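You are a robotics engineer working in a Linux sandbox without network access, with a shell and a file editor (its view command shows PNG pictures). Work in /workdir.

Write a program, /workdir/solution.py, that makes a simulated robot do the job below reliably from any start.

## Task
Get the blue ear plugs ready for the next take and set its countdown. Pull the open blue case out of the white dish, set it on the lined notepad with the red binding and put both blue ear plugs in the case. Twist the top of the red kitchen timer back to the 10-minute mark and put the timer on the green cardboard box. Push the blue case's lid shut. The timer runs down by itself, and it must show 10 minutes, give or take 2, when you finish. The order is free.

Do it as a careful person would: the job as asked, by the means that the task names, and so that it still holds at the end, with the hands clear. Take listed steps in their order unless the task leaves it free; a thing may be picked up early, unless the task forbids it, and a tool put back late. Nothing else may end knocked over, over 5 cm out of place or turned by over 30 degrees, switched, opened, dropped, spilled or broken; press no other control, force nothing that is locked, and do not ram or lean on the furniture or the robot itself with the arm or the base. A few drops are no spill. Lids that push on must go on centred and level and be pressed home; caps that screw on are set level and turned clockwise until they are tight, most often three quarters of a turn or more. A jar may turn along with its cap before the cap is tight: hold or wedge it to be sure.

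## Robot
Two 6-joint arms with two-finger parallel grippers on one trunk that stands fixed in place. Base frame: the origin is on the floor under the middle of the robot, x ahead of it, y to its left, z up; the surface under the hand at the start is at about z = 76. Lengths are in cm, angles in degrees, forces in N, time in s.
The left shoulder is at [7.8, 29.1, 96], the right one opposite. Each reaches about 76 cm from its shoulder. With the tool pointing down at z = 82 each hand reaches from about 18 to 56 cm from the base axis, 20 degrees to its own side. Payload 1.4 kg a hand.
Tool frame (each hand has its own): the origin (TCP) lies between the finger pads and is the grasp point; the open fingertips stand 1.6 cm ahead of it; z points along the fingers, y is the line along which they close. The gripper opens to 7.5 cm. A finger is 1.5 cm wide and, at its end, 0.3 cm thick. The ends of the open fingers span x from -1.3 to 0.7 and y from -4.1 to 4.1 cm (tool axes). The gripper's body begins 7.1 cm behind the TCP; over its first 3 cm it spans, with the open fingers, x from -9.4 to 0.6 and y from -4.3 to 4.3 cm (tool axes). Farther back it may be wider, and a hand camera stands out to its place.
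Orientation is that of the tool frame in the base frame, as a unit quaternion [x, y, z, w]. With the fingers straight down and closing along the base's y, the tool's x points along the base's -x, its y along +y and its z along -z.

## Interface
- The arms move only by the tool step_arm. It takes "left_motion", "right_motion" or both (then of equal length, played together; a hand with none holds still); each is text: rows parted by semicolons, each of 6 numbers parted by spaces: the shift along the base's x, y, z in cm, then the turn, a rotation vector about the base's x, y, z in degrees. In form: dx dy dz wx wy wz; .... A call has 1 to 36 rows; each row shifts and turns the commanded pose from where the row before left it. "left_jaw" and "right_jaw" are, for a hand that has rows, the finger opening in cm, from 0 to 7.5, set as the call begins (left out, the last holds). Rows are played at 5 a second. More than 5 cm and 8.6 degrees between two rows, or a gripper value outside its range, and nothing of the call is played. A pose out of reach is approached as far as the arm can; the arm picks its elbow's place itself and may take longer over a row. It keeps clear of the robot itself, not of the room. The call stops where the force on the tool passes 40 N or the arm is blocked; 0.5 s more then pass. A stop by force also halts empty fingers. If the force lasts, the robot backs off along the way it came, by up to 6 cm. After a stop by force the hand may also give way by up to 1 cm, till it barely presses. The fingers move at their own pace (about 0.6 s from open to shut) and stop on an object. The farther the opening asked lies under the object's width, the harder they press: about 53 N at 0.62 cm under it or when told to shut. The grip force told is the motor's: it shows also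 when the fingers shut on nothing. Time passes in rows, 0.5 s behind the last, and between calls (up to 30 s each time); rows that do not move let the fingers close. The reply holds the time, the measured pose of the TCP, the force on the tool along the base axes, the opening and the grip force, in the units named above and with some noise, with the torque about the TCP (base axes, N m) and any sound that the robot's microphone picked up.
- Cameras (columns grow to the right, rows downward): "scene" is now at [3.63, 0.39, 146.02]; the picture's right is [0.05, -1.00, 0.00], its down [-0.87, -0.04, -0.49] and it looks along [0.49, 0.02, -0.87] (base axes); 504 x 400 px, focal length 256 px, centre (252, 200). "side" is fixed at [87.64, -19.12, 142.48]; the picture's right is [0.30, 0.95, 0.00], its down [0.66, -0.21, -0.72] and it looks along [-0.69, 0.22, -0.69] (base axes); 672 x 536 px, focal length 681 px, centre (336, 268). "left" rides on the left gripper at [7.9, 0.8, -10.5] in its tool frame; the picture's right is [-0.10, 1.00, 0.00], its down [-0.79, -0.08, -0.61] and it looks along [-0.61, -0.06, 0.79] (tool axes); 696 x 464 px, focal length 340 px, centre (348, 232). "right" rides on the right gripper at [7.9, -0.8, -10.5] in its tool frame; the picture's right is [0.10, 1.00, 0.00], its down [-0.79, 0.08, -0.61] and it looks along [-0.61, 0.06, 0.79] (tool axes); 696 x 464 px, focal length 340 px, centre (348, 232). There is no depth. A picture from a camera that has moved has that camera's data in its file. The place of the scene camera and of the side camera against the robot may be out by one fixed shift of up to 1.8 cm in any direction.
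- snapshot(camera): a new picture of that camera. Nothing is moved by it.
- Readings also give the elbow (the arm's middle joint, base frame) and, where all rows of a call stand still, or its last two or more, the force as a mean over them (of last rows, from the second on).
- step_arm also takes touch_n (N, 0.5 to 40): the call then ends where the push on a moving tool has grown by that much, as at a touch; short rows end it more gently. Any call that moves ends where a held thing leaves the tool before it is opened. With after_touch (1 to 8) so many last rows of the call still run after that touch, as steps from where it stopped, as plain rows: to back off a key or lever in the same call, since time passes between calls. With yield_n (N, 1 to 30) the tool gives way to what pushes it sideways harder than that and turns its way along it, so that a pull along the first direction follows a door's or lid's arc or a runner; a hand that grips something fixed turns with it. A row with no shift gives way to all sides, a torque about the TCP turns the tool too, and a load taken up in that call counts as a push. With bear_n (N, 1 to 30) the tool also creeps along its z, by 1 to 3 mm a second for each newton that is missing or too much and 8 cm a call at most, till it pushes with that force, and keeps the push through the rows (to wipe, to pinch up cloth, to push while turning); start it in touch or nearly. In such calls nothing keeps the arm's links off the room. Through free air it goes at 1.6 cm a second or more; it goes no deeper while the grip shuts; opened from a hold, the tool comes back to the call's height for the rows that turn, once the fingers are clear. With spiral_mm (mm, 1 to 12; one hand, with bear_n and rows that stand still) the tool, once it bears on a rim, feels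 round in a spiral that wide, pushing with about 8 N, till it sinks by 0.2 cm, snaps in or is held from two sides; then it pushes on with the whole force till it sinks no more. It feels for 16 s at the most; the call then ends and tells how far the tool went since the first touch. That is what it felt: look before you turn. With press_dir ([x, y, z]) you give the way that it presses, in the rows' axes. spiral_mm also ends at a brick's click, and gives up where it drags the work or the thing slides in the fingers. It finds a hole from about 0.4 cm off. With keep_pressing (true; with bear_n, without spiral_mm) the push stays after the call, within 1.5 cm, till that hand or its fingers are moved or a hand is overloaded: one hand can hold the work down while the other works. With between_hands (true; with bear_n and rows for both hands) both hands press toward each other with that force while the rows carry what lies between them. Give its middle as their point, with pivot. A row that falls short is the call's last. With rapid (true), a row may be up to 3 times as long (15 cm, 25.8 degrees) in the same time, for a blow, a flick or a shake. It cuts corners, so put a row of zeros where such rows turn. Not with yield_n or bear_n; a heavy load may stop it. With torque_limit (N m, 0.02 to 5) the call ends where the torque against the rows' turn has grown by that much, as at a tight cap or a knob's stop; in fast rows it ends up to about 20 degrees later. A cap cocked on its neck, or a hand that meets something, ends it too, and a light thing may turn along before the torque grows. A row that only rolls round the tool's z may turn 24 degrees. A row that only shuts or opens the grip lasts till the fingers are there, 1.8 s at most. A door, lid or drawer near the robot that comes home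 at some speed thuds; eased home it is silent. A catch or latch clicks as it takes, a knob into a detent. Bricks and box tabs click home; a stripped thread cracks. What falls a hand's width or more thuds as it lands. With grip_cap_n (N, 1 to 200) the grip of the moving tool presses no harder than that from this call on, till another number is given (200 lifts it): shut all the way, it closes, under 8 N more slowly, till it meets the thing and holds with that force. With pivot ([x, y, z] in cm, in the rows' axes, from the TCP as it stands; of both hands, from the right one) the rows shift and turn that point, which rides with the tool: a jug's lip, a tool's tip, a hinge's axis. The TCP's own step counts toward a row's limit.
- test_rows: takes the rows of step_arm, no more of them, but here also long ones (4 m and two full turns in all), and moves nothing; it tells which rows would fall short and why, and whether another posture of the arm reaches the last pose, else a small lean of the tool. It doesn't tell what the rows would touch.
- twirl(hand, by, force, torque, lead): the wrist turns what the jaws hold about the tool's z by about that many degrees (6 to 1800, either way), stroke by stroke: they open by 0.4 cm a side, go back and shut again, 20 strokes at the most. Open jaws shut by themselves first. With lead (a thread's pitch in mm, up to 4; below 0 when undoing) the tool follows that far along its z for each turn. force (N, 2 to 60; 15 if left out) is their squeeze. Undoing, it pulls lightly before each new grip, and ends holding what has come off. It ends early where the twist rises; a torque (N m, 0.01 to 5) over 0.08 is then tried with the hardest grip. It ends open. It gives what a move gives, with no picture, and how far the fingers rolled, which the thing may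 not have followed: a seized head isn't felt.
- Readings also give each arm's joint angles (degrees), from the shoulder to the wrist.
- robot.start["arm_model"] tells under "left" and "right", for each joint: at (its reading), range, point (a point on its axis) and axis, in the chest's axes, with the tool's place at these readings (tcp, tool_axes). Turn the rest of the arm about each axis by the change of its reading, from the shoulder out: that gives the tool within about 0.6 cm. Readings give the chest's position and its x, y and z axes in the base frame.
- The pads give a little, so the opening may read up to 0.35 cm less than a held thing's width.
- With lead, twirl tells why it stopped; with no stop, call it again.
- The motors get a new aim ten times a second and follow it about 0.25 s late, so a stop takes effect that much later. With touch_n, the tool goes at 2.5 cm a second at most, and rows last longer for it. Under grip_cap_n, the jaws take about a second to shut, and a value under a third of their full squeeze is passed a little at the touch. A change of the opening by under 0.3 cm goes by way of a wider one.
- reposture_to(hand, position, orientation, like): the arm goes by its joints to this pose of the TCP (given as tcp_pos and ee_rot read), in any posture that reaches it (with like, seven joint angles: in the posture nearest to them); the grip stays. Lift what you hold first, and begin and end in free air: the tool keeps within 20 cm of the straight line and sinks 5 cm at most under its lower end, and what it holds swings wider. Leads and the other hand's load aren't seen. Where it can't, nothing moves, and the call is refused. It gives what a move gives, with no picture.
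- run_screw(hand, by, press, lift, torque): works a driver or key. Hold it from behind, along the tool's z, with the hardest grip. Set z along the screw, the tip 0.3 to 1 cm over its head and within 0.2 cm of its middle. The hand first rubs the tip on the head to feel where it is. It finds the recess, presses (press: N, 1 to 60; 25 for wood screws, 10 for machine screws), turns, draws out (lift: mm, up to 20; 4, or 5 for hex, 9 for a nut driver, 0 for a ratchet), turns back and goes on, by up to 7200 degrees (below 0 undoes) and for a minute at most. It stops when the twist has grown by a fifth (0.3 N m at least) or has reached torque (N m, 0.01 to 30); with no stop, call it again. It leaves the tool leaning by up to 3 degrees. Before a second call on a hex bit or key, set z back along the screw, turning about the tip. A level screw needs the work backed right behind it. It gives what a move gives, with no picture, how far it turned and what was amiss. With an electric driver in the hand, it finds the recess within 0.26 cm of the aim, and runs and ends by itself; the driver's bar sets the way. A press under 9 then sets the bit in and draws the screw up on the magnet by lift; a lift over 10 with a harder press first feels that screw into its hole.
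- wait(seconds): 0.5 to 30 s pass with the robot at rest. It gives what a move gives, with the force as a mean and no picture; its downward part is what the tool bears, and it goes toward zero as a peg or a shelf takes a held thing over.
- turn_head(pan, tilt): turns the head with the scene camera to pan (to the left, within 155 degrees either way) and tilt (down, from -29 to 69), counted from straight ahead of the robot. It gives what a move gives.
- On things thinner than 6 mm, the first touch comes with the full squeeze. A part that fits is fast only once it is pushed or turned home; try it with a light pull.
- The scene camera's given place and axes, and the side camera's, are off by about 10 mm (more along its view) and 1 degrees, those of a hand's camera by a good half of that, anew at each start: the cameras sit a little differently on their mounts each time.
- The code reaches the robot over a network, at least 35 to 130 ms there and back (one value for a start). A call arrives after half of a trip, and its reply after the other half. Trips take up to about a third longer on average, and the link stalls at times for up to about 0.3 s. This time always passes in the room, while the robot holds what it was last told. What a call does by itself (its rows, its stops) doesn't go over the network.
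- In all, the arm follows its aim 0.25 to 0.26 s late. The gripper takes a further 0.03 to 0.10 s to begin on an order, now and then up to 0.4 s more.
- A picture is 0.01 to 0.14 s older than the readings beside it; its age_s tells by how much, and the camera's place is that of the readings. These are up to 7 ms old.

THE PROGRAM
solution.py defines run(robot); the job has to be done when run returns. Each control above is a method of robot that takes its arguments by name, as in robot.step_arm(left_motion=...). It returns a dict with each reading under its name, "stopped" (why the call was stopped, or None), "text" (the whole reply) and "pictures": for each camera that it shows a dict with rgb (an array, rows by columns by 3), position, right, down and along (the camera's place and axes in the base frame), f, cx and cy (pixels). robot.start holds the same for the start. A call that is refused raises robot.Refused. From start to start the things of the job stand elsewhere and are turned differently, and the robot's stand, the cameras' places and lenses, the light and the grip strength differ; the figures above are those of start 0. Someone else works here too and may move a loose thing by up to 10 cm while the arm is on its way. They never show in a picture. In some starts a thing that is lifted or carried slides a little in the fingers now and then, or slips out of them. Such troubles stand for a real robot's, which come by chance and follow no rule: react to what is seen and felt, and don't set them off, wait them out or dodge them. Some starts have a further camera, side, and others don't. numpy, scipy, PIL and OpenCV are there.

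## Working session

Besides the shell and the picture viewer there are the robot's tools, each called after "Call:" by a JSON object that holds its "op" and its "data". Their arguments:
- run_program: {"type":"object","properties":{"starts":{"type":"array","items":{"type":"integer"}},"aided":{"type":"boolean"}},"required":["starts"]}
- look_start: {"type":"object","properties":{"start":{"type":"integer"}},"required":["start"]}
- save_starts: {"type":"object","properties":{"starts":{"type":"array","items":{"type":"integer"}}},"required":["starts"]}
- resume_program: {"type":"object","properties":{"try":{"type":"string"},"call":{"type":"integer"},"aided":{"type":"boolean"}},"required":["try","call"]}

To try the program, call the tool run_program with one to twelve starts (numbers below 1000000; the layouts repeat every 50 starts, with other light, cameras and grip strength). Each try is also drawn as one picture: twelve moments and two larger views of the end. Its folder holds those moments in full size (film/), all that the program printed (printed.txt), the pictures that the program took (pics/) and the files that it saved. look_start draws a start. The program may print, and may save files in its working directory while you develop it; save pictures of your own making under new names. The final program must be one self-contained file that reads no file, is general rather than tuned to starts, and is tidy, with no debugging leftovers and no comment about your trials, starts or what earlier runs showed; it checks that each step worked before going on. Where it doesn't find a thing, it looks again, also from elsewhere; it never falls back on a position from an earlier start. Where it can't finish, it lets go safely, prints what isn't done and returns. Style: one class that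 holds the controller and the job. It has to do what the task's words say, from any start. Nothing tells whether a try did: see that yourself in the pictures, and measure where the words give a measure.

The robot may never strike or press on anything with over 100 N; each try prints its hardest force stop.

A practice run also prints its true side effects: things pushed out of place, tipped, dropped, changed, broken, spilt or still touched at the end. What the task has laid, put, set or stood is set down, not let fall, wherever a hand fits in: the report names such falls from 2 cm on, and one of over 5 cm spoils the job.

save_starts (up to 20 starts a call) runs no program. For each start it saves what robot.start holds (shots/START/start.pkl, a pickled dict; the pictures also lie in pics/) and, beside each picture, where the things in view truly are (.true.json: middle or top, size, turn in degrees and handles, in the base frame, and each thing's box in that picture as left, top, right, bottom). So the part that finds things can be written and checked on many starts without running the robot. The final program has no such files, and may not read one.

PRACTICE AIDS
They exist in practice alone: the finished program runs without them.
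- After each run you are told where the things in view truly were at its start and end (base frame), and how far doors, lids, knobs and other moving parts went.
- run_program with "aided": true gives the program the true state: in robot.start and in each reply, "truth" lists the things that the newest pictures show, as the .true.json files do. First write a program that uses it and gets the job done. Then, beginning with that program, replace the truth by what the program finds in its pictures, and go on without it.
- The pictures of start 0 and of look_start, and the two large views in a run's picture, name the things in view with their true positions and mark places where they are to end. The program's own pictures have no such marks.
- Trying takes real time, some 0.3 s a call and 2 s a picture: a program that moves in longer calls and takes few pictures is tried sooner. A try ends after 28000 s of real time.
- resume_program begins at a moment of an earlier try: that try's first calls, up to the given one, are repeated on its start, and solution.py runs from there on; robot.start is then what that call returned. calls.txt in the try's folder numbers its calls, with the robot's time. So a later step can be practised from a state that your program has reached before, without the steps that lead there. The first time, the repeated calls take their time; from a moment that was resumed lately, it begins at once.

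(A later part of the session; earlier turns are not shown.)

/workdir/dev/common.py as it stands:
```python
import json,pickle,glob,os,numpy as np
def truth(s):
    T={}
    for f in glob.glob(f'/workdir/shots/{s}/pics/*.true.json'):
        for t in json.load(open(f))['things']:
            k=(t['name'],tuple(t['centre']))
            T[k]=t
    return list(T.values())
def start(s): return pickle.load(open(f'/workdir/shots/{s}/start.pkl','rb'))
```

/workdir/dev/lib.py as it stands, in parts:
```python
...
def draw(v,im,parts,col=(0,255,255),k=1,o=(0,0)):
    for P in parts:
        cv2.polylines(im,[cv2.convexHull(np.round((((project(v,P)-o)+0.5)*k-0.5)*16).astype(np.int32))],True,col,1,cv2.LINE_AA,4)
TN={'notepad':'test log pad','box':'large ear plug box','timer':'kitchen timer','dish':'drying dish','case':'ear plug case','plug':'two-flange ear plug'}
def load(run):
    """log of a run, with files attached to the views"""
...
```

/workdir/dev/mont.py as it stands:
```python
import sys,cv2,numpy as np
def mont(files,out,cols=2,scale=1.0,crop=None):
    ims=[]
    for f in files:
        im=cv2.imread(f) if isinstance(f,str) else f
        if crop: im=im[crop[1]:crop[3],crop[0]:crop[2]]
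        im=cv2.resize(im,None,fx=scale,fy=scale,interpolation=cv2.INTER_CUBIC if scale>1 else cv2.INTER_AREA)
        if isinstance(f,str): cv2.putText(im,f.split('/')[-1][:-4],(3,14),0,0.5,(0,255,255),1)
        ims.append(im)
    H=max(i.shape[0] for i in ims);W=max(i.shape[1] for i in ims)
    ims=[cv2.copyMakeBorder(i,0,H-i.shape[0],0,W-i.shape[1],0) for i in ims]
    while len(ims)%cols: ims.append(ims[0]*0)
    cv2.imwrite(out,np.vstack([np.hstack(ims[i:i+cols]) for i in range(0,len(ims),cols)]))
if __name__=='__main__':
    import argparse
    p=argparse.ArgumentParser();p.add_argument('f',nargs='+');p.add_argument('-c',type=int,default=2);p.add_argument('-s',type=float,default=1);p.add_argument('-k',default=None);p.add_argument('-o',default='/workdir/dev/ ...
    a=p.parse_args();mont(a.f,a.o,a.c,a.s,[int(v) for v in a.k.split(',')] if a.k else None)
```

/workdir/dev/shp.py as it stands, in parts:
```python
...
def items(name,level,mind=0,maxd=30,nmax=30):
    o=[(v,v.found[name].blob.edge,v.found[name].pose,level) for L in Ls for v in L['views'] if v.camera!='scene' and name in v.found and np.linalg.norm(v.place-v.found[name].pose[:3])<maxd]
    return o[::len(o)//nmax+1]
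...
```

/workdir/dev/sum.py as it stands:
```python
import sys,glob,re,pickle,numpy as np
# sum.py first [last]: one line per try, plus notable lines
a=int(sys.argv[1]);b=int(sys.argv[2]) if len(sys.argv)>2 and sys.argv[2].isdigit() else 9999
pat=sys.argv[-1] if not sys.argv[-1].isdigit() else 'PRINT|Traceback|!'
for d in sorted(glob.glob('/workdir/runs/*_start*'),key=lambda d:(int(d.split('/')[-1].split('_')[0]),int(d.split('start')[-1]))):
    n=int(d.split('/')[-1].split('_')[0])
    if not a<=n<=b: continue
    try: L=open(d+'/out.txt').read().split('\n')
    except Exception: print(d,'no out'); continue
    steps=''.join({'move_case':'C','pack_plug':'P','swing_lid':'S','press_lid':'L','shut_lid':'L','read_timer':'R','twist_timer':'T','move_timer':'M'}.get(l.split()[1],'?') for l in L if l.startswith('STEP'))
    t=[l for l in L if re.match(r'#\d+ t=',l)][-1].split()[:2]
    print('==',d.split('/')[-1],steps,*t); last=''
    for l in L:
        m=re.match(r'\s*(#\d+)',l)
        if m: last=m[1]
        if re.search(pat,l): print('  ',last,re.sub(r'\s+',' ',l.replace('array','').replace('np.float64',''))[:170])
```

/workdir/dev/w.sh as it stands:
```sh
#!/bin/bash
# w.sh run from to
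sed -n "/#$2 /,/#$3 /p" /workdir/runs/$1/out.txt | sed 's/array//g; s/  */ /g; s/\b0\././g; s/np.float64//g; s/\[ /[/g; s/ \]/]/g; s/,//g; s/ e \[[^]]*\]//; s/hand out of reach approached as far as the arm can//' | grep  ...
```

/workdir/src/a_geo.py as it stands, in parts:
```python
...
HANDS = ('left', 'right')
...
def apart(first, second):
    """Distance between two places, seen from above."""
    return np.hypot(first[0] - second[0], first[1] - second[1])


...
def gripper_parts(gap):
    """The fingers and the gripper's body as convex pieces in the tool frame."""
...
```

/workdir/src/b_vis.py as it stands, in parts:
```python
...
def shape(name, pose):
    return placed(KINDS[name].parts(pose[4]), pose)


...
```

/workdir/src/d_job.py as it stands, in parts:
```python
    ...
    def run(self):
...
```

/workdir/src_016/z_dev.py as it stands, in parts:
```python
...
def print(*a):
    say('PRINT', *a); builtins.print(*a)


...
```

Call:
{"op": "run_program", "data": {"starts": [4,7,12,16,26,28,39,32], "aided": true}}

```text
start 4: the program ran to its end; ended at 290 s after 189 calls; force stops 0; side effects: ear plug case was let fall 3 cm into its place; picture: runs/018_start4/film.png
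truly, at the start (base frame, cm): ear plug case middle [60.0, 4.0, 77.6], turned -90.0 degrees; test log pad middle [44.8, -0.9, 76.3], turned 93.0 degrees; two-flange ear plug middle [41.1, 15.4, 76.5], turned 49.0 degrees; two-flange ear plug middle [32.1, -14.3, 76.6], turned 129.0 degrees; dial middle [46.0, -20.0, 80.8], turned to 104.2 degrees (shut 0.0, open 355.0); kitchen timer middle [46.0, -20.0, 77.7], turned -90.0 degrees; large ear plug box middle [69.9, -18.0, 77.3], turned -91.0 degrees; ear plug case lid middle [56.7, 4.0, 80.1], turned to 120.0 degrees (shut 0.0, open 170.0); drying dish middle [60.0, 4.0, 77.2], turned -90.0 degrees
truly, at the end (base frame, cm): ear plug case middle [44.8, -1.1, 77.5], turned -133.0 degrees; test log pad middle [44.8, -0.9, 76.3], turned 93.0 degrees; two-flange ear plug middle [44.0, -1.3, 77.4], turned -76.0 degrees; two-flange ear plug middle [45.0, -0.8, 77.4], turned 138.0 degrees; dial middle [69.7, -18.0, 83.4], turned to 57.7 degrees (shut 0.0, open 355.0); kitchen timer middle [69.7, -18.0, 80.3], turned -89.0 degrees; large ear plug box middle [69.9, -18.0, 77.3], turned -91.0 degrees; ear plug case lid middle [41.8, 1.7, 78.4], turned to 170.0 degrees (shut 0.0, open 170.0); right mouse button middle [74.8, -30.4, 78.5], slid to -0.0 (shut 0.0, open 0.1); mouse wheel middle [75.5, -31.6, 78.4], turned to -0.0 degrees (shut 0.0, open 360.0); computer mouse middle [77.4, -30.1, 77.7], turned -141.0 degrees; left mouse button middle [76.6, -32.6, 78.5], slid to -0.0 (shut 0.0, open 0.1); usb plug middle [84.0, -32.6, 80.6], turned -154.0 degrees; camera cable middle [71.4, -43.1, 89.2]; drying dish middle [60.0, 4.0, 77.2], turned -90.0 degrees; enter key middle [82.1, -40.2, 83.1], slid to -0.0 (shut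 0.0, open 0.1)
truly, parts that move: dial turns from 0 (shut) to 355 (open) degrees: 104.2 at the start, 57.7 to 104.2 on the way, 57.7 at the end; ear plug case lid turns from 0 (shut) to 170 (open) degrees: 120 at the start, 120 to 170 on the way, 170 at the end; camera head turns from -45 (shut) to 45 (open) degrees: -0 at the start, -0 to -0 on the way, -0 at the end; camera swivel arm turns from -90 (shut) to 90 (open) degrees: -0 at the start, -0 to -0 on the way, -0 at the end; ear plug case lid turns from 0 (shut) to 170 (open) degrees: 120 at the start, 120 to 120 on the way, 120 at the end; ear plug case lid turns from 0 (shut) to 170 (open) degrees: 26 at the start, 26 to 26 on the way, 26 at the end; right mouse button slides from 0 (shut) to 1 (open) mm: -0 at the start, -0 to -0 on the way, -0 at the end; ear plug case lid turns from 0 (shut) to 170 (open) degrees: 120 at the start, 120 to 120 on the way, 120 at the end
Setback: the case is not to be seen where it was
Setback: the case is not to be seen where it was
Setback: the case is not to be seen where it was
Setback: the case is not to be seen where it was
Setback: the case is not to be seen where it was
Setback: the case is not to be seen where it was
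Setback: the case is not to be seen where it was
Setback: the timer is not to be seen where it was
Not done: the lid is not shut

start 7: the program ran to its end; ended at 398 s after 231 calls; force stops 0; side effects: none; picture: runs/018_start7/film.png
truly, at the start (base frame, cm): ear plug case middle [53.7, 17.0, 77.6], turned -45.0 degrees; test log pad middle [35.2, 12.6, 76.3], turned 114.0 degrees; two-flange ear plug middle [42.7, -3.3, 76.6], turned 158.0 degrees; two-flange ear plug middle [35.5, -13.1, 76.6], turned 2.0 degrees; dial middle [60.8, -9.9, 80.8], turned to 104.1 degrees (shut 0.0, open 355.0); kitchen timer middle [60.8, -9.9, 77.7], turned -45.0 degrees; large ear plug box middle [64.9, 1.7, 77.3], turned -147.0 degrees; ear plug case lid middle [51.4, 14.7, 80.1], turned to 120.0 degrees (shut 0.0, open 170.0); demonstration ear block middle [12.8, 53.0, 78.1], turned -45.0 degrees
truly, at the end (base frame, cm): ear plug case middle [35.4, 12.2, 77.5], turned -124.0 degrees; test log pad middle [35.2, 12.6, 76.3], turned 114.0 degrees; two-flange ear plug middle [35.3, 11.8, 77.4], turned 147.0 degrees; two-flange ear plug middle [35.9, 12.7, 77.4], turned -50.0 degrees; dial middle [66.5, -8.1, 80.8], turned to 40.8 degrees (shut 0.0, open 355.0); kitchen timer middle [66.5, -8.1, 77.7], turned -61.0 degrees; large ear plug box middle [72.7, 0.4, 77.3], turned -145.0 degrees; ear plug case lid middle [35.5, 12.2, 78.7], turned to -0.0 degrees (shut 0.0, open 170.0); demonstration ear block middle [12.8, 53.0, 78.1], turned -45.0 degrees
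truly, parts that move: dial turns from 0 (shut) to 355 (open) degrees: 104.1 at the start, 40.8 to 104.1 on the way, 40.8 at the end; ear plug case lid turns from 0 (shut) to 170 (open) degrees: 120 at the start, -0 to 120.2 on the way, -0 at the end; ear plug case lid turns from 0 (shut) to 170 (open) degrees: 120 at the start, 120 to 120 on the way, 120 at the end; ear plug case lid turns from 0 (shut) to 170 (open) degrees: 26 at the start, 26 to 26 on the way, 26 at the end; right mouse button slides from 0 (shut) to 1 (open) mm: -0 at the start, -0 to -0 on the way, -0 at the end; mouse wheel turns from 0 (shut) to 360 (open) degrees: -0 at the start, -0 to -0 on the way, -0 at the end; ear plug case lid turns from 0 (shut) to 170 (open) degrees: 120 at the start, 120 to 120 on the way, 120 at the end; ear plug case lid turns from 0 (shut) to 170 (open) degrees: 120 at the start, 120 to 120 on the way, 120 at the end
Setback: the timer is not to be seen where it was
Setback: the timer is not to be seen where it was
Setback: the timer is not to be seen where it was
Setback: the timer is not to be seen where it was
Setback: the timer is not to be seen where it was
Setback: the timer is not to be seen where it was
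Setback: there is no way to look at the timer
Setback: there is no way to look at the timer
Setback: there is no way to look at the timer
Setback: there is no way to look at the timer
Setback: there is no way to look at the timer
Setback: there is no way to take the timer to the box
Setback: there is no way to take the timer to the box
Setback: there is no way to take the timer to the box
Not done: the timer is not set; the timer is not on the box

start 12: the program ran to its end; ended at 196 s after 153 calls; force stops 0; side effects: none; picture: runs/018_start12/film.png
truly, at the start (base frame, cm): ear plug case middle [60.0, 9.0, 77.6], turned -90.0 degrees; test log pad middle [41.9, 21.7, 76.3], turned -173.0 degrees; two-flange ear plug middle [42.9, 1.4, 76.6], turned -90.0 degrees; two-flange ear plug middle [26.0, 0.1, 76.6], turned -38.0 degrees; dial middle [46.0, -15.0, 80.8], turned to 104.2 degrees (shut 0.0, open 355.0); kitchen timer middle [46.0, -15.0, 77.7], turned -90.0 degrees; large ear plug box middle [57.3, -13.2, 77.3], turned 0.0 degrees; ear plug case lid middle [56.7, 9.0, 80.1], turned to 120.0 degrees (shut 0.0, open 170.0); drying dish middle [60.0, 9.0, 77.2], turned -90.0 degrees; table tripod middle [60.1, -42.8, 94.2], turned -90.0 degrees; pocket camera middle [60.0, -45.1, 109.4], turned -112.0 degrees; camera swivel arm middle [60.6, -43.5, 114.3], turned to -0.0 degrees (shut -90.0, open 90.0); mobile phone middle [55.3, -50.5, 108.4], turned -112.0 degrees
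truly, at the end (base frame, cm): ear plug case middle [42.5, 22.2, 77.5], turned -102.0 degrees; test log pad middle [41.9, 21.7, 76.3], turned -173.0 degrees; two-flange ear plug middle [42.4, 22.5, 77.4], turned -11.0 degrees; two-flange ear plug middle [42.4, 21.4, 77.4], turned -8.0 degrees; dial middle [57.0, -13.5, 83.4], turned to 59.6 degrees (shut 0.0, open 355.0); kitchen timer middle [57.0, -13.5, 80.3], turned -80.0 degrees; large ear plug box middle [57.3, -13.2, 77.3], turned 0.0 degrees; ear plug case lid middle [42.6, 22.2, 78.7], turned to -0.0 degrees (shut 0.0, open 170.0); mobile phone middle [55.3, -50.5, 108.4], turned -112.0 degrees; table tripod middle [60.1, -42.8, 94.2], turned -90.0 degrees; pocket camera middle [60.0, -45.1, 109.4], turned -112.0 degrees; camera head middle [60.3, -44.6, 114.6], turned to -0.0 degrees (shut -45.0, open 45.0); camera swivel arm middle [60.6, -43.5, 114.3], turned to -0.0 degrees (shut -90.0, open 90.0); demonstration ear block middle [56.5, 63.4, 78.1], turned -90.0 degrees
truly, parts that move: dial turns from 0 (shut) to 355 (open) degrees: 104.2 at the start, 59.6 to 104.2 on the way, 59.6 at the end; ear plug case lid turns from 0 (shut) to 170 (open) degrees: 120 at the start, -0 to 120.3 on the way, -0 at the end; camera swivel arm turns from -90 (shut) to 90 (open) degrees: -0 at the start, -0 to -0 on the way, -0 at the end; camera head turns from -45 (shut) to 45 (open) degrees: -0 at the start, -0 to -0 on the way, -0 at the end; ear plug case lid turns from 0 (shut) to 170 (open) degrees: 120 at the start, 120 to 120 on the way, 120 at the end; ear plug case lid turns from 0 (shut) to 170 (open) degrees: 26 at the start, 26 to 26 on the way, 26 at the end; right mouse button slides from 0 (shut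) to 1 (open) mm: -0 at the start, -0 to -0 on the way, -0 at the end; ear plug case lid turns from 0 (shut) to 170 (open) degrees: 120 at the start, 120 to 120 on the way, 120 at the end
Done; the timer shows 10.0 minutes.

start 16: the program ran to its end; ended at 232 s after 162 calls; force stops 0; side effects: none; picture: runs/018_start16/film.png
truly, at the start (base frame, cm): ear plug case middle [60.0, 9.0, 77.6], turned -90.0 degrees; test log pad middle [44.7, 16.5, 76.3], turned -89.0 degrees; two-flange ear plug middle [45.0, 2.8, 76.6], turned -130.0 degrees; two-flange ear plug middle [46.0, -7.3, 76.6], turned 31.0 degrees; dial middle [46.0, -15.0, 80.8], turned to 104.2 degrees (shut 0.0, open 355.0); kitchen timer middle [46.0, -15.0, 77.7], turned -90.0 degrees; large ear plug box middle [55.5, -17.7, 77.3], turned 9.0 degrees; ear plug case lid middle [56.7, 9.0, 80.1], turned to 120.0 degrees (shut 0.0, open 170.0); drying dish middle [60.0, 9.0, 77.2], turned -90.0 degrees; table tripod middle [60.1, -42.8, 94.2], turned -90.0 degrees; mobile phone middle [55.3, -50.5, 108.4], turned -112.0 degrees; camera swivel arm middle [60.6, -43.5, 114.3], turned to -0.0 degrees (shut -90.0, open 90.0)
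truly, at the end (base frame, cm): ear plug case middle [44.7, 16.6, 77.5], turned -101.0 degrees; test log pad middle [44.7, 16.5, 76.3], turned -89.0 degrees; two-flange ear plug middle [44.5, 15.8, 77.4], turned 167.0 degrees; two-flange ear plug middle [44.6, 17.1, 77.4], turned 172.0 degrees; dial middle [55.5, -17.9, 83.4], turned to 60.2 degrees (shut 0.0, open 355.0); kitchen timer middle [55.5, -17.9, 80.3], turned -90.0 degrees; large ear plug box middle [55.5, -17.7, 77.3], turned 9.0 degrees; ear plug case lid middle [44.7, 16.6, 78.7], turned to -0.0 degrees (shut 0.0, open 170.0); mobile phone middle [55.3, -50.5, 108.4], turned -112.0 degrees; table tripod middle [60.1, -42.8, 94.2], turned -90.0 degrees; pocket camera middle [60.0, -45.1, 109.4], turned -112.0 degrees; camera head middle [60.3, -44.6, 114.6], turned to -0.0 degrees (shut -45.0, open 45.0); camera swivel arm middle [60.6, -43.5, 114.3], turned to -0.0 degrees (shut -90.0, open 90.0); demonstration ear block middle [56.5, 63.4, 78.1], turned -90.0 degrees
truly, parts that move: dial turns from 0 (shut) to 355 (open) degrees: 104.2 at the start, 60.2 to 104.2 on the way, 60.2 at the end; ear plug case lid turns from 0 (shut) to 170 (open) degrees: 120 at the start, -0 to 121.1 on the way, -0 at the end; camera swivel arm turns from -90 (shut) to 90 (open) degrees: -0 at the start, -0 to -0 on the way, -0 at the end; camera head turns from -45 (shut) to 45 (open) degrees: -0 at the start, -0 to -0 on the way, -0 at the end; right mouse button slides from 0 (shut) to 1 (open) mm: -0 at the start, -0 to -0 on the way, -0 at the end; ear plug case lid turns from 0 (shut) to 170 (open) degrees: 120 at the start, 120 to 120 on the way, 120 at the end; ear plug case lid turns from 0 (shut) to 170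 (open) degrees: 26 at the start, 26 to 26 on the way, 26 at the end; ear plug case lid turns from 0 (shut) to 170 (open) degrees: 120 at the start, 120 to 120 on the way, 120 at the end
Setback: the case is no longer where it was
Done; the timer shows 10.1 minutes.

start 26: the program ran to its end; ended at 187 s after 155 calls; force stops 0; side effects: none; picture: runs/018_start26/film.png
truly, at the start (base frame, cm): ear plug case middle [50.0, 14.0, 77.6], turned -90.0 degrees; test log pad middle [24.3, 16.8, 76.3], turned -99.0 degrees; two-flange ear plug middle [22.4, 6.5, 76.6], turned 81.0 degrees; two-flange ear plug middle [25.5, -2.0, 76.6], turned -28.0 degrees; dial middle [36.0, -10.0, 80.8], turned to 104.2 degrees (shut 0.0, open 355.0); kitchen timer middle [36.0, -10.0, 77.7], turned -90.0 degrees; large ear plug box middle [57.1, -6.2, 77.3], turned -74.0 degrees; ear plug case lid middle [46.7, 14.0, 80.1], turned to 120.0 degrees (shut 0.0, open 170.0); drying dish middle [50.0, 14.0, 77.2], turned -90.0 degrees; table tripod middle [50.1, -37.8, 94.2], turned -90.0 degrees; pocket camera middle [50.0, -40.1, 109.4], turned -112.0 degrees; camera swivel arm middle [50.6, -38.5, 114.3], turned to -0.0 degrees (shut -90.0, open 90.0); camera head middle [50.3, -39.6, 114.6], turned to -0.0 degrees (shut -45.0, open 45.0); mobile phone middle [45.3, -45.5, 108.4], turned -112.0 degrees
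truly, at the end (base frame, cm): ear plug case middle [25.9, 17.1, 77.5], turned -134.0 degrees; test log pad middle [24.3, 16.8, 76.3], turned -99.0 degrees; two-flange ear plug middle [26.4, 17.6, 77.4], turned 141.0 degrees; two-flange ear plug middle [25.5, 17.1, 77.6], turned -57.0 degrees; dial middle [56.9, -6.3, 83.4], turned to 59.5 degrees (shut 0.0, open 355.0); kitchen timer middle [56.9, -6.3, 80.3], turned -90.0 degrees; large ear plug box middle [57.1, -6.2, 77.3], turned -74.0 degrees; ear plug case lid middle [26.0, 17.0, 78.7], turned to -0.0 degrees (shut 0.0, open 170.0); mobile phone middle [45.3, -45.5, 108.4], turned -112.0 degrees; table tripod middle [50.1, -37.8, 94.2], turned -90.0 degrees; pocket camera middle [50.0, -40.1, 109.4], turned -112.0 degrees; camera head middle [50.3, -39.6, 114.6], turned to -0.0 degrees (shut -45.0, open 45.0); camera swivel arm middle [50.6, -38.5, 114.3], turned to -0.0 degrees (shut -90.0, open 90.0); demonstration ear block middle [46.5, 68.4, 78.1], turned -90.0 degrees; camera cable middle [61.4, -33.1, 89.2]; laptop lid middle [70.4, -44.8, 96.6], turned to 113.5 degrees (shut 0.0, open 135.0)
truly, parts that move: dial turns from 0 (shut) to 355 (open) degrees: 104.2 at the start, 59.5 to 104.2 on the way, 59.5 at the end; ear plug case lid turns from 0 (shut) to 170 (open) degrees: 120 at the start, -0 to 120.3 on the way, -0 at the end; camera swivel arm turns from -90 (shut) to 90 (open) degrees: -0 at the start, -0 to -0 on the way, -0 at the end; camera head turns from -45 (shut) to 45 (open) degrees: -0 at the start, -0 to -0 on the way, -0 at the end; laptop lid turns from 0 (shut) to 135 (open) degrees: 113.5 at the start, 113.5 to 113.5 on the way, 113.5 at the end; ear plug case lid turns from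 0 (shut) to 170 (open) degrees: 120 at the start, 120 to 120 on the way, 120 at the end; ear plug case lid turns from 0 (shut) to 170 (open) degrees: 26 at the start, 26 to 26 on the way, 26 at the end; ear plug case lid turns from 0 (shut) to 170 (open) degrees: 120 at the start, 120 to 120 on the way, 120 at the end
Done; the timer shows 9.9 minutes.

start 28: the program ran to its end; ended at 333 s after 240 calls; force stops 0; side effects: none; picture: runs/018_start28/film.png
truly, at the start (base frame, cm): ear plug case middle [60.0, 9.0, 77.6], turned -90.0 degrees; test log pad middle [42.7, 14.7, 76.3], turned -174.0 degrees; two-flange ear plug middle [32.9, 14.9, 76.6], turned -22.0 degrees; two-flange ear plug middle [43.6, -5.3, 76.6], turned 36.0 degrees; dial middle [46.0, -15.0, 80.8], turned to 104.2 degrees (shut 0.0, open 355.0); kitchen timer middle [46.0, -15.0, 77.7], turned -90.0 degrees; large ear plug box middle [63.2, -13.4, 77.3], turned 103.0 degrees; ear plug case lid middle [56.7, 9.0, 80.1], turned to 120.0 degrees (shut 0.0, open 170.0); drying dish middle [60.0, 9.0, 77.2], turned -90.0 degrees
truly, at the end (base frame, cm): ear plug case middle [42.8, 14.8, 77.5], turned -112.0 degrees; test log pad middle [42.7, 14.7, 76.3], turned -174.0 degrees; two-flange ear plug middle [42.5, 15.7, 77.4], turned 21.0 degrees; two-flange ear plug middle [42.5, 14.8, 77.4], turned -168.0 degrees; dial middle [63.3, -13.5, 83.4], turned to 61.2 degrees (shut 0.0, open 355.0); kitchen timer middle [63.3, -13.5, 80.3], turned -79.0 degrees; large ear plug box middle [63.2, -13.4, 77.3], turned 103.0 degrees; ear plug case lid middle [42.8, 14.8, 78.7], turned to -0.0 degrees (shut 0.0, open 170.0); mobile phone middle [55.3, -50.5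, 108.4], turned -112.0 degrees; table tripod middle [60.1, -42.8, 94.2], turned -90.0 degrees; pocket camera middle [60.0, -45.1, 109.4], turned -112.0 degrees; camera head middle [60.3, -44.6, 114.6], turned to -0.0 degrees (shut -45.0, open 45.0); camera swivel arm middle [60.6, -43.5, 114.3], turned to -0.0 degrees (shut -90.0, open 90.0); demonstration ear block middle [56.5, 63.4, 78.1], turned -90.0 degrees
truly, parts that move: dial turns from 0 (shut) to 355 (open) degrees: 104.2 at the start, 61.2 to 104.2 on the way, 61.2 at the end; ear plug case lid turns from 0 (shut) to 170 (open) degrees: 120 at the start, -0 to 120.9 on the way, -0 at the end; camera head turns from -45 (shut) to 45 (open) degrees: -0 at the start, -0 to -0 on the way, -0 at the end; camera swivel arm turns from -90 (shut) to 90 (open) degrees: -0 at the start, -0 to -0 on the way, -0 at the end; ear plug case lid turns from 0 (shut) to 170 (open) degrees: 120 at the start, 120 to 120 on the way, 120 at the end; ear plug case lid turns from 0 (shut) to 170 (open) degrees: 26 at the start, 26 to 26 on the way, 26 at the end; right mouse button slides from 0 (shut) to 1 (open) mm: -0 at the start, -0 to -0 on the way, -0 at the end; ear plug case lid turns from 0 (shut) to 170 (open) degrees: 120 at the start, 120 to 120 on the way, 120 at the end
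Setback: the plug is no longer where it was
Setback: the case is not to be seen where it was
Done; the timer shows 10.2 minutes.

start 39: the program ran to its end; ended at 252 s after 181 calls; force stops 0; side effects: ear plug case was let fall 2 cm into its place; picture: runs/018_start39/film.png
truly, at the start (base frame, cm): ear plug case middle [55.0, 9.0, 77.6], turned -90.0 degrees; test log pad middle [38.3, 3.7, 76.3], turned -171.0 degrees; two-flange ear plug middle [25.6, 4.1, 76.6], turned -131.0 degrees; two-flange ear plug middle [20.1, 5.9, 76.6], turned -17.0 degrees; dial middle [41.0, -15.0, 80.8], turned to 104.0 degrees (shut 0.0, open 355.0); kitchen timer middle [41.0, -15.0, 77.7], turned -90.0 degrees; large ear plug box middle [57.1, -11.5, 77.3], turned 141.0 degrees; ear plug case lid middle [51.7, 9.0, 80.1], turned to 120.0 degrees (shut 0.0, open 170.0); demonstration ear block middle [51.5, 63.4, 78.1], turned -90.0 degrees; drying dish middle [55.0, 9.0, 77.2], turned -90.0 degrees
truly, at the end (base frame, cm): ear plug case middle [41.6, 2.4, 77.5], turned -118.0 degrees; test log pad middle [38.3, 3.7, 76.3], turned -171.0 degrees; two-flange ear plug middle [41.9, 2.9, 77.4], turned 156.0 degrees; two-flange ear plug middle [41.3, 1.9, 77.4], turned -27.0 degrees; dial middle [56.7, -11.7, 83.4], turned to 56.8 degrees (shut 0.0, open 355.0); kitchen timer middle [56.7, -11.7, 80.3], turned -79.0 degrees; large ear plug box middle [57.1, -11.5, 77.3], turned 141.0 degrees; ear plug case lid middle [38.0, 4.3, 78.4], turned to 170.0 degrees (shut 0.0, open 170.0); right mouse button middle [69.8, -25.4, 78.5], slid to -0.0 (shut 0.0, open 0.1); mouse wheel middle [70.5, -26.6, 78.4], turned to -0.0 degrees (shut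 0.0, open 360.0); computer mouse middle [72.4, -25.1, 77.7], turned -141.0 degrees; drying dish middle [55.0, 9.0, 77.2], turned -90.0 degrees; left mouse button middle [71.6, -27.6, 78.5], slid to -0.0 (shut 0.0, open 0.1); laptop power plug middle [71.3, -31.8, 83.8], turned -154.0 degrees; camera cable middle [66.4, -38.1, 89.2]; usb plug middle [79.0, -27.6, 80.6], turned -154.0 degrees
truly, parts that move: dial turns from 0 (shut) to 355 (open) degrees: 104 at the start, 56.8 to 104 on the way, 56.8 at the end; ear plug case lid turns from 0 (shut) to 170 (open) degrees: 120 at the start, 120 to 170 on the way, 170 at the end; camera head turns from -45 (shut) to 45 (open) degrees: -0 at the start, -0 to -0 on the way, -0 at the end; camera swivel arm turns from -90 (shut) to 90 (open) degrees: -0 at the start, -0 to -0 on the way, -0 at the end; right mouse button slides from 0 (shut) to 1 (open) mm: -0 at the start, -0 to -0 on the way, -0 at the end; ear plug case lid turns from 0 (shut) to 170 (open) degrees: 120 at the start, 120 to 120 on the way, 120 at the end; ear plug case lid turns from 0 (shut) to 170 (open) degrees: 26 at the start, 26 to 26 on the way, 26 at the end; ear plug case lid turns from 0 (shut) to 170 (open) degrees: 120 at the start, 120 to 120 on the way, 120 at the end
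Setback: the case is not to be seen where it was
Setback: the case is not to be seen where it was
Setback: the case is not to be seen where it was
Setback: the case is not to be seen where it was
Setback: the case is not to be seen where it was
Setback: the case is not to be seen where it was
Setback: the case is not to be seen where it was
Setback: the timer is no longer where it was
Not done: the lid is not shut

start 32: the program ran to its end; ended at 188 s after 144 calls; force stops 0; side effects: none; picture: runs/018_start32/film.png
truly, at the start (base frame, cm): ear plug case middle [50.0, 9.0, 77.6], turned -90.0 degrees; test log pad middle [31.6, 5.0, 76.3], turned -65.0 degrees; two-flange ear plug middle [20.5, 3.6, 76.6], turned 106.0 degrees; two-flange ear plug middle [25.1, -13.2, 76.6], turned -82.0 degrees; dial middle [36.0, -15.0, 80.8], turned to 104.0 degrees (shut 0.0, open 355.0); kitchen timer middle [36.0, -15.0, 77.7], turned -90.0 degrees; large ear plug box middle [51.2, -4.3, 77.3], turned 126.0 degrees; ear plug case lid middle [46.7, 9.0, 80.1], turned to 120.0 degrees (shut 0.0, open 170.0); demonstration ear block middle [46.5, 63.4, 78.1], turned -90.0 degrees; drying dish middle [50.0, 9.0, 77.2], turned -90.0 degrees; table tripod middle [50.1, -42.8, 94.2], turned -90.0 degrees; camera cable middle [61.4, -38.1, 89.2]; right mouse button middle [64.8, -25.4, 78.5], slid to -0.0 (shut 0.0, open 0.1); mobile phone middle [45.3, -50.5, 108.4], turned -112.0 degrees; computer mouse middle [67.4, -25.1, 77.7], turned -141.0 degrees
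truly, at the end (base frame, cm): ear plug case middle [31.7, 5.3, 77.5], turned -132.0 degrees; test log pad middle [31.6, 5.0, 76.3], turned -65.0 degrees; two-flange ear plug middle [31.2, 5.2, 77.4], turned 141.0 degrees; two-flange ear plug middle [32.2, 5.7, 77.4], turned 136.0 degrees; dial middle [51.0, -4.4, 83.4], turned to 60.2 degrees (shut 0.0, open 355.0); kitchen timer middle [51.0, -4.4, 80.3], turned -70.0 degrees; large ear plug box middle [51.2, -4.3, 77.3], turned 126.0 degrees; ear plug case lid middle [31.7, 5.3, 78.7], turned to -0.0 degrees (shut 0.0, open 170.0); mobile phone middle [45.3, -50.5, 108.4], turned -112.0 degrees; table tripod middle [50.1, -42.8, 94.2], turned -90.0 degrees; pocket camera middle [50.0, -45.1, 109.4], turned -112.0 degrees; camera head middle [50.3, -44.6, 114.6], turned to -0.0 degrees (shut -45.0, open 45.0); camera swivel arm middle [50.6, -43.5, 114.3], turned to -0.0 degrees (shut -90.0, open 90.0); demonstration ear block middle [46.5, 63.4, 78.1], turned -90.0 degrees; camera cable middle [61.4, -38.1, 89.2]; laptop lid middle [70.3, -49.8, 96.6], turned to 113.5 degrees (shut 0.0, open 135.0)
truly, parts that move: dial turns from 0 (shut) to 355 (open) degrees: 104 at the start, 60.2 to 104 on the way, 60.2 at the end; ear plug case lid turns from 0 (shut) to 170 (open) degrees: 120 at the start, -0 to 120.2 on the way, -0 at the end; right mouse button slides from 0 (shut) to 1 (open) mm: -0 at the start, -0 to -0 on the way, -0 at the end; laptop lid turns from 0 (shut) to 135 (open) degrees: 113.5 at the start, 113.5 to 113.5 on the way, 113.5 at the end; camera head turns from -45 (shut) to 45 (open) degrees: -0 at the start, -0 to -0 on the way, -0 at the end; camera swivel arm turns from -90 (shut)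 to 90 (open) degrees: -0 at the start, -0 to -0 on the way, -0 at the end; ear plug case lid turns from 0 (shut) to 170 (open) degrees: 120 at the start, 120 to 120 on the way, 120 at the end; ear plug case lid turns from 0 (shut) to 170 (open) degrees: 26 at the start, 26 to 26 on the way, 26 at the end
Done; the timer shows 10.1 minutes.
```

```bash
cd /workdir; python3 dev/sum.py 18 18 'Traceback|!' ; for s in 4 39; do grep -n "lid \[\|STEP\|choose swing\|PRINT" runs/018_start$s/out.txt | sed 's/.*\(lid \[[^|]*\).*/\1/' | head -9 | tr '\n' ';'; echo; done; grep -A16 "choose swing" runs/018_start4/out.txt | sed 's/array//g; s/  */ /g' | cut -c1-170 | head -24
```

```text
== 018_start4 CPPLLLLLLLRTMM #188 t=289.9
== 018_start7 CPPLLLRTTMMMMTRTRRRRRMMM #222 t=353.6
== 018_start12 CPPLLLRTM #152 t=195.8
== 018_start16 CPPLLLLRTM #161 t=231.9
   #89  #89 look left box(2) tim(2) !cas(26) cas(0) plugs [] 0.4s
== 018_start26 CPPLLLRTM #154 t=186.9
== 018_start28 CPPPLLLLLLLCRTM #239 t=333.1
   #32  #32 look right not(7) !box(31) box(8) !tim(59) tim(0) !dis(31) dis(2) !cas(77) cas(1) plugs [([32.3, 16.3]), ([42.3, -4.5])] 0.8s
   #35  #35 look left !box(37) box(0) !tim(61) tim(0) !cas(45) cas(0) plugs [] 0.5s
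   #51  #51 look left not(1) !dis(110) dis(0) cas(20) plugs [] 0.4s
   #65  #65 look right !tim(96) tim(0) cas(20) plugs [([43.3, -4.4])] 0.4s
   #67  #67 look right !box(61) box(0) tim(17) dis(15) cas(13) plugs [([43.8, -4.6])] 0.7s
   #70  #70 look left !tim(62) tim(0) plugs [([45.3, -4.8])] 0.2s
   #93  #93 look left not(1) !box(45) box(0) cas(10) plugs [] 0.3s
   #182  #182 look right box(12) !tim(49) tim(1) plugs [] 0.2s
   #227  #227 look right !box(44) box(2) plugs [] 0.2s
   #229  #229 look right !box(69) box(1) dis(4) plugs [] 0.2s
== 018_start32 CPPLLRTM #143 t=188.3
== 018_start39 CPPLLLLLLLRRTM #180 t=251.7
   #143  #143 look right !tim(65) tim(1) dis(2) !cas(58) cas(0) plugs [] 0.7s
   #147  #147 look right !tim(53) tim(0) dis(2) plugs [] 0.3s
10:STEP move_case;39:STEP pack_plug;89:STEP pack_plug;137:STEP shut_lid;138:   choose swing the lid ('right', 180, 25, np.float64(76.67317223385089)) 25;lid [41.2, 2.0, 79.6]   170.0;158:PRINT Setback: the case is not to be seen where it was;161:STEP shut_lid;170:PRINT Setback: the case is not to be seen where it was;
10:STEP move_case;40:STEP pack_plug;84:STEP pack_plug;132:STEP shut_lid;133:   choose swing the lid ('right', 180, 30, np.float64(85.90274437000535)) 13;lid [37.4, 4.5, 80.1]   170.0;147:PRINT Setback: the case is not to be seen where it was;151:STEP shut_lid;157:   choose swing the lid ('left', 0, 15, np.float64(17.002105218113655)) 0;
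 choose swing the lid ('right', 180, 25, np.float64(76.67317223385089)) 25
 choose get there (0, 0) 0
#83 t=113.1 l [ 26.92 48.31 102.3 ] y-31 l6 e [-0. -0.14 -0.08] F [-3.8, -1.6, -1.8] gap 5.38 0.1 
 choose get there (0, 0) 0
#84 t=117.9 r [41.06 1.95 84.53] y141 l25 e [ 0.14 -0.3 0.11] F [-9.9, -6.8, -1.2] gap 5.44 0.0 
 #85 look right not(1) cas(9) plugs [] 0.4s
#86 t=119.9 r [40.48 2.74 80.82] y140 l24 e [ 0.39 -0.06 0.6 ] F [0.8, 0.3, 1.5] gap 5.44 0.1 
 settle [ 0.19 -0.02 0.2 ]
#87 t=120.7 r [40.48 2.81 80.88] y140 l25 e [ 0.17 -0.13 -0.18] F [7.8, 6.2, 0.4] gap 5.44 0.0 
 settle [0.19 0.06 0.26]
#88 t=121.4 r [40.39 2.75 80.65] y140 l25 e [ 0.05 -0.18 -0.49] F [9.8, 6.8, -2.5] gap 5.44 0.1 
 settle [ 0.1 -0. 0.03]
 #89 look right not(1) cas(3) plugs [] 0.3s
#90 t=122.7 r [40.27 2.65 80.61] y140 l25 e [-0.08 -0.11 -0.09] F [-4.2, -4.1, 0.6] gap 5.44 0.1 
#91 t=124.6 r [40.23 2.63 80.54] y140 l25 e [-0.12 -0.13 -0.17] F [-1.9, -2.5, -0.2] gap 3.72 14.9 
#92 t=128.0 r [41.34 1.86 80.51] y140 l-51 e [ 0.01 -0.07 0.15] F [-3.5, -10.9, 2.0] gap 3.7 14.6 
 TRUE case [44.2, -0.8, 80.6] -132.0 26 | lid [41.2, 2.0, 79.6] 170.0
```

```bash
cd /workdir; grep "look \|PRINT" runs/018_start28/out.txt | head -14 | cut -c1-110; grep -n -A14 "choose take the timer" runs/018_start7/out.txt | sed 's/array//g; s/  */ /g; s/ e \[[^]]*\]//' | cut -c1-150 | head -24; cd dev; python3 - <<'E'
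from lib import *
L=load('018_start28')
for h in HANDS: a=L['arms'][h]; print(h,a.mount[0],L['state'][L['slots'][h]][:17])
print(sorted(L['files'])[:8])
L7=load('018_start7'); print([n for n in L7['files'] if 135<n<160])
E
```

```text
   #5 look left not(3) tim(0) dis(0) plugs [array([44.8, -5. ]), array([33.6, 15.2])] 0.5s
   #7 look right  plugs [array([43. , -7.8]), array([33.7, 13.3])] 0.2s
   #9 look scene not(1) box(1) tim(1) dis(0) plugs [] 0.2s
   choose take a close look ('left', 0, 32, 9) 88
   #11 look left box(0) cas(0) plugs [] 0.3s
   #13 look left box(1) cas(2) plugs [] 0.3s
   #15 look left cas(10) plugs [] 0.2s
   #18 look left cas(0) plugs [] 0.2s
   #23 look left not(2) tim(2) plugs [] 0.3s
   #29 look left not(1) tim(0) dis(4) cas(0) plugs [array([45.1, -5.3])] 0.6s
   choose take a close look ('right', 0, 8, 9) 56
   #32 look right not(7) !box(31) box(8) !tim(59) tim(0) !dis(31) dis(2) !cas(77) cas(1) plugs [array([32.3, 1
   #35 look left !box(37) box(0) !tim(61) tim(0) !cas(45) cas(0) plugs [] 0.5s
PRINT Setback: the plug is no longer where it was
258: choose take the timer to the box ('right', 30, 50) 50
259- choose get there (0, 0) 0
260-#153 t=200.8 r [60.42 0.02 86.94] y30 l48 F [3.4, 1.5, -0.3] gap 7.5 0.1 
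261- #154 look right box(1) tim(4) plugs [] 0.2s
262- choose get there (0, 0) 0
263-#155 t=202.4 r [58.8 -9.1 84.49] y10 l50 F [2.5, 1.2, -0.1] gap 7.5 0.0 
264- #156 look right box(3) tim(0) plugs [] 0.2s
265-#157 t=204.8 r [61.03 -8.84 78.87] y10 l49 F [-7.7, -1.9, 3.1] gap 7.5 0.1 
266- settle [-0.25 -0.24 -0.46]
267-#158 t=205.6 r [61.23 -8.66 79.28] y10 l50 F [-2.9, -0.6, 0.2] gap 7.5 0.0 
268- settle [-0.05 -0.06 -0.05]
269-PRINT Setback: the timer is not to be seen where it was
270-#160 t=212.8 r [ 25.87 -48.05 102.21] y29 l7 F [3.3, -0.9, 3.0] gap 7.5 0.0 
271- #161 look scene not(0) box(0) tim(1) dis(0) plugs [] 0.3s
272-STEP move_timer
273: choose take the timer to the box ('right', 30, 50) 50
274- choose get there (0, 0) 0
275-#162 t=227.1 r [60.64 -0.07 87.73] y30 l50 F [-10.5, -4.9, -0.1] gap 7.5 0.0 
276- #163 look right box(2) plugs [] 0.2s
277- choose get there (0, 0) 0
278-#164 t=228.7 r [59.02 -8.74 84.54] y10 l49 F [5.1, 2.5, -1.8] gap 7.5 0.0 
279- #165 look right box(3) tim(0) plugs [] 0.2s
280-#166 t=231.1 r [61.12 -8.71 79.2 ] y10 l50 F [-7.8, -2.1, 2.5] gap 7.5 0.1 
281- settle [-0.14 -0.11 -0.12]
left [ 6.19  0.29 -8.97] [ 0.44  0.37  0.73 -2.13  2.87 -0.5   0.    0.54 -0.22 -0.8  -0.44 -0.22  0.27 -0.28 -0.06 -0.26 -0.96]
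right [  8.28  -0.61 -11.82] [ 1.29 -0.6  -1.44 -1.8   0.72 -3.32  0.76  1.06  0.26 -1.16 -1.16 -0.38 -0.62 -0.53 -0.07 -0.36  0.46]
[3, 4, 5, 7, 9, 11, 13, 15]
[137, 140, 145, 151, 154, 156, 159]
```

```bash
cd /workdir/dev; cat > q1.py <<'E'
from lib import *
L=load('018_start28'); ims=[]
for n,h in ((5,'left'),(7,'right'),(32,'right')):
    v=L['by'][n]; im=cv2.imread(v.file); a=L['arms'][h]
    w=SimpleNamespace(place=a.mount[0],axes=a.mount[1],focal=v.focal,centre=v.centre)
    draw(w,im,gripper_parts(v.gap)[:6]); 
    for k,p in v.est.items(): draw(v,im,shape(k,p),(255,0,255))
    ims.append(im)
ims.append(cv2.imread(load('018_start7')['files'][159]))
mont(ims,'m.png',2,0.9)
for s in (4,7,12,16,26,28,32,39):
    L=load('018_start%d'%s); print(s,[L['arms'][h].mount[0] for h in HANDS],[L['by'][n].focal for n in (5,7)])
E
python3 q1.py
```

```text
4 [array([  8.22,   1.04, -10.23]), array([ 7.92, -0.87, -9.8 ])] [340.5, 340.5]
7 [array([  7.99,   0.74, -10.67]), array([  7.75,  -1.72, -10.87])] [340.5, 340.5]
12 [array([  7.79,   0.81, -10.87]), array([  8.48,  -1.31, -10.31])] [340.5, 340.5]
16 [array([  8.12,   0.68, -10.29]), array([  8.16,  -1.25, -11.14])] [340.5, 340.5]
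26 [array([ 7.2 ,  0.55, -9.92]), array([ 8.29, -1.5 , -9.97])] [340.5, 340.5]
28 [array([ 6.19,  0.29, -8.97]), array([  8.28,  -0.61, -11.82])] [340.5, 340.5]
32 [array([  8.34,   0.67, -10.38]), array([  7.94,  -0.24, -11.55])] [340.5, 340.5]
39 [array([  7.24,   0.5 , -10.21]), array([  8.52,  -0.5 , -11.56])] [340.5, 340.5]
```

View /workdir/dev/m.png

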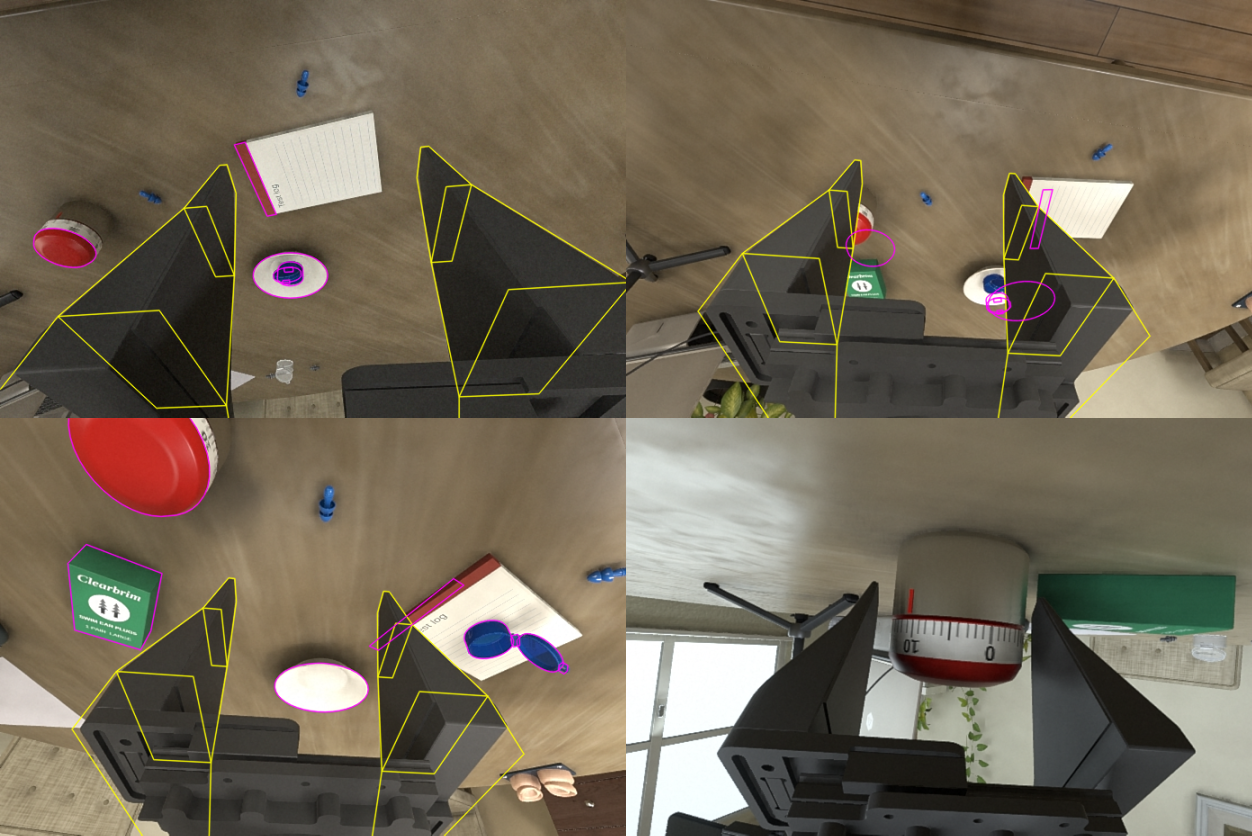

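```bash
cd /workdir/dev; cat > moved.py <<'E'
from lib import *
# moved.py run...: when did things truly move
for r in sys.argv[1:]:
  for d in sorted(glob.glob(f'/workdir/runs/{r}')):
    L=pickle.load(open(d+'/log.pkl','rb')); last={}; o=[]
    for i,c in enumerate(L['calls']):
        for t in c[2].get('truth',[]):
            k={v:k for k,v in TN.items()}.get(t['name'])
            if k in (None,'plug') or (k=='case' and t['centre'][0]>72): continue
            if k in last and apart(last[k][1],t['centre'])>0.8: o.append('#%d-%d %s %s>%s'%(last[k][0],i,k,last[k][1][:2],t['centre']))
            last[k]=(i,t['centre'])
    print(d.split('/')[-1],'; '.join(o))
E
python3 moved.py 018_start7 018_start4; cd ..; dev/w.sh 018_start7 176 189 130 | grep -v "choose get\|settle"; grep -B5 "timer is not to be" runs/018_start4/out.txt | cut -c1-100
```

```text
018_start7 #22-23 case [53.7, 17.0]>[34.8, 13.1, 79.2]; #133-134 timer [60.8, -9.9]>[62.3, -9.2, 77.7]; #147-148 timer [62.3, -9.2]>[63.2, -8.7, 77.7]; #196-197 timer [63.2, -8.7]>[64.8, -8.4, 77.7]; #198-199 box [64.9, 1.7]>[71.6, 0.6, 77.3]; #199-200 box [71.6, 0.6]>[72.7, 0.4, 77.3]; #217-218 timer [64.7, -8.3]>[66.4, -8.1, 77.7]
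018_start4 #20-21 case [59.9, 3.9]>[42.2, 1.9, 79.2]; #91-92 case [41.6, 1.3]>[44.2, -0.8, 80.6]; #180-181 timer [46.0, -20.0]>[44.9, -20.2, 78.8]; #181-182 timer [44.9, -20.2]>[69.0, -18.1, 80.9]
   choose get there (0, 0) 0
#166 t=253.4 r [ 43.03 -20.82  85.32] y10 l46 e [ 0.09 -0.14 -0.04] F [4.8, 0.9, -2.0] gap 7.48 0.1 
   #167 look right tim(1) dis(1) plugs [] 0.3s
#168 t=255.7 r [ 45.09 -20.34  79.29] y10 l45 e [-0.22 -0.03  0.08] F [-1.4, -0.8, 0.7] gap 7.48 0.0
      settle [-0.06  0.04 -0.12]
PRINT Setback: the timer is not to be seen where it was
```

```bash
cd /workdir/dev; cat > q1.py <<'E'
from lib import *
ims=[]
for name in ('timer','case'):
  for s in (4,12,16,26,32,39):
    L=load('018_start%d'%s)
    V=[v for v in L['views'] if v.load and v.load.name==name and v.camera!='scene']
    v=V[-1]; im=cv2.imread(v.file); k='box' if name=='timer' else 'notepad'
    draw(v,im,shape(k,v.est[k]),(255,0,255)); cv2.putText(im,'%d %s %s'%(s,k in v.found,[k in w.found for w in L['views'] if w.n==v.n+1]),(5,30),0,1,(0,255,255),2); ims.append(im)
mont(ims,'m.png',4,0.45)
E
python3 q1.py
```

```text
(no output)
```

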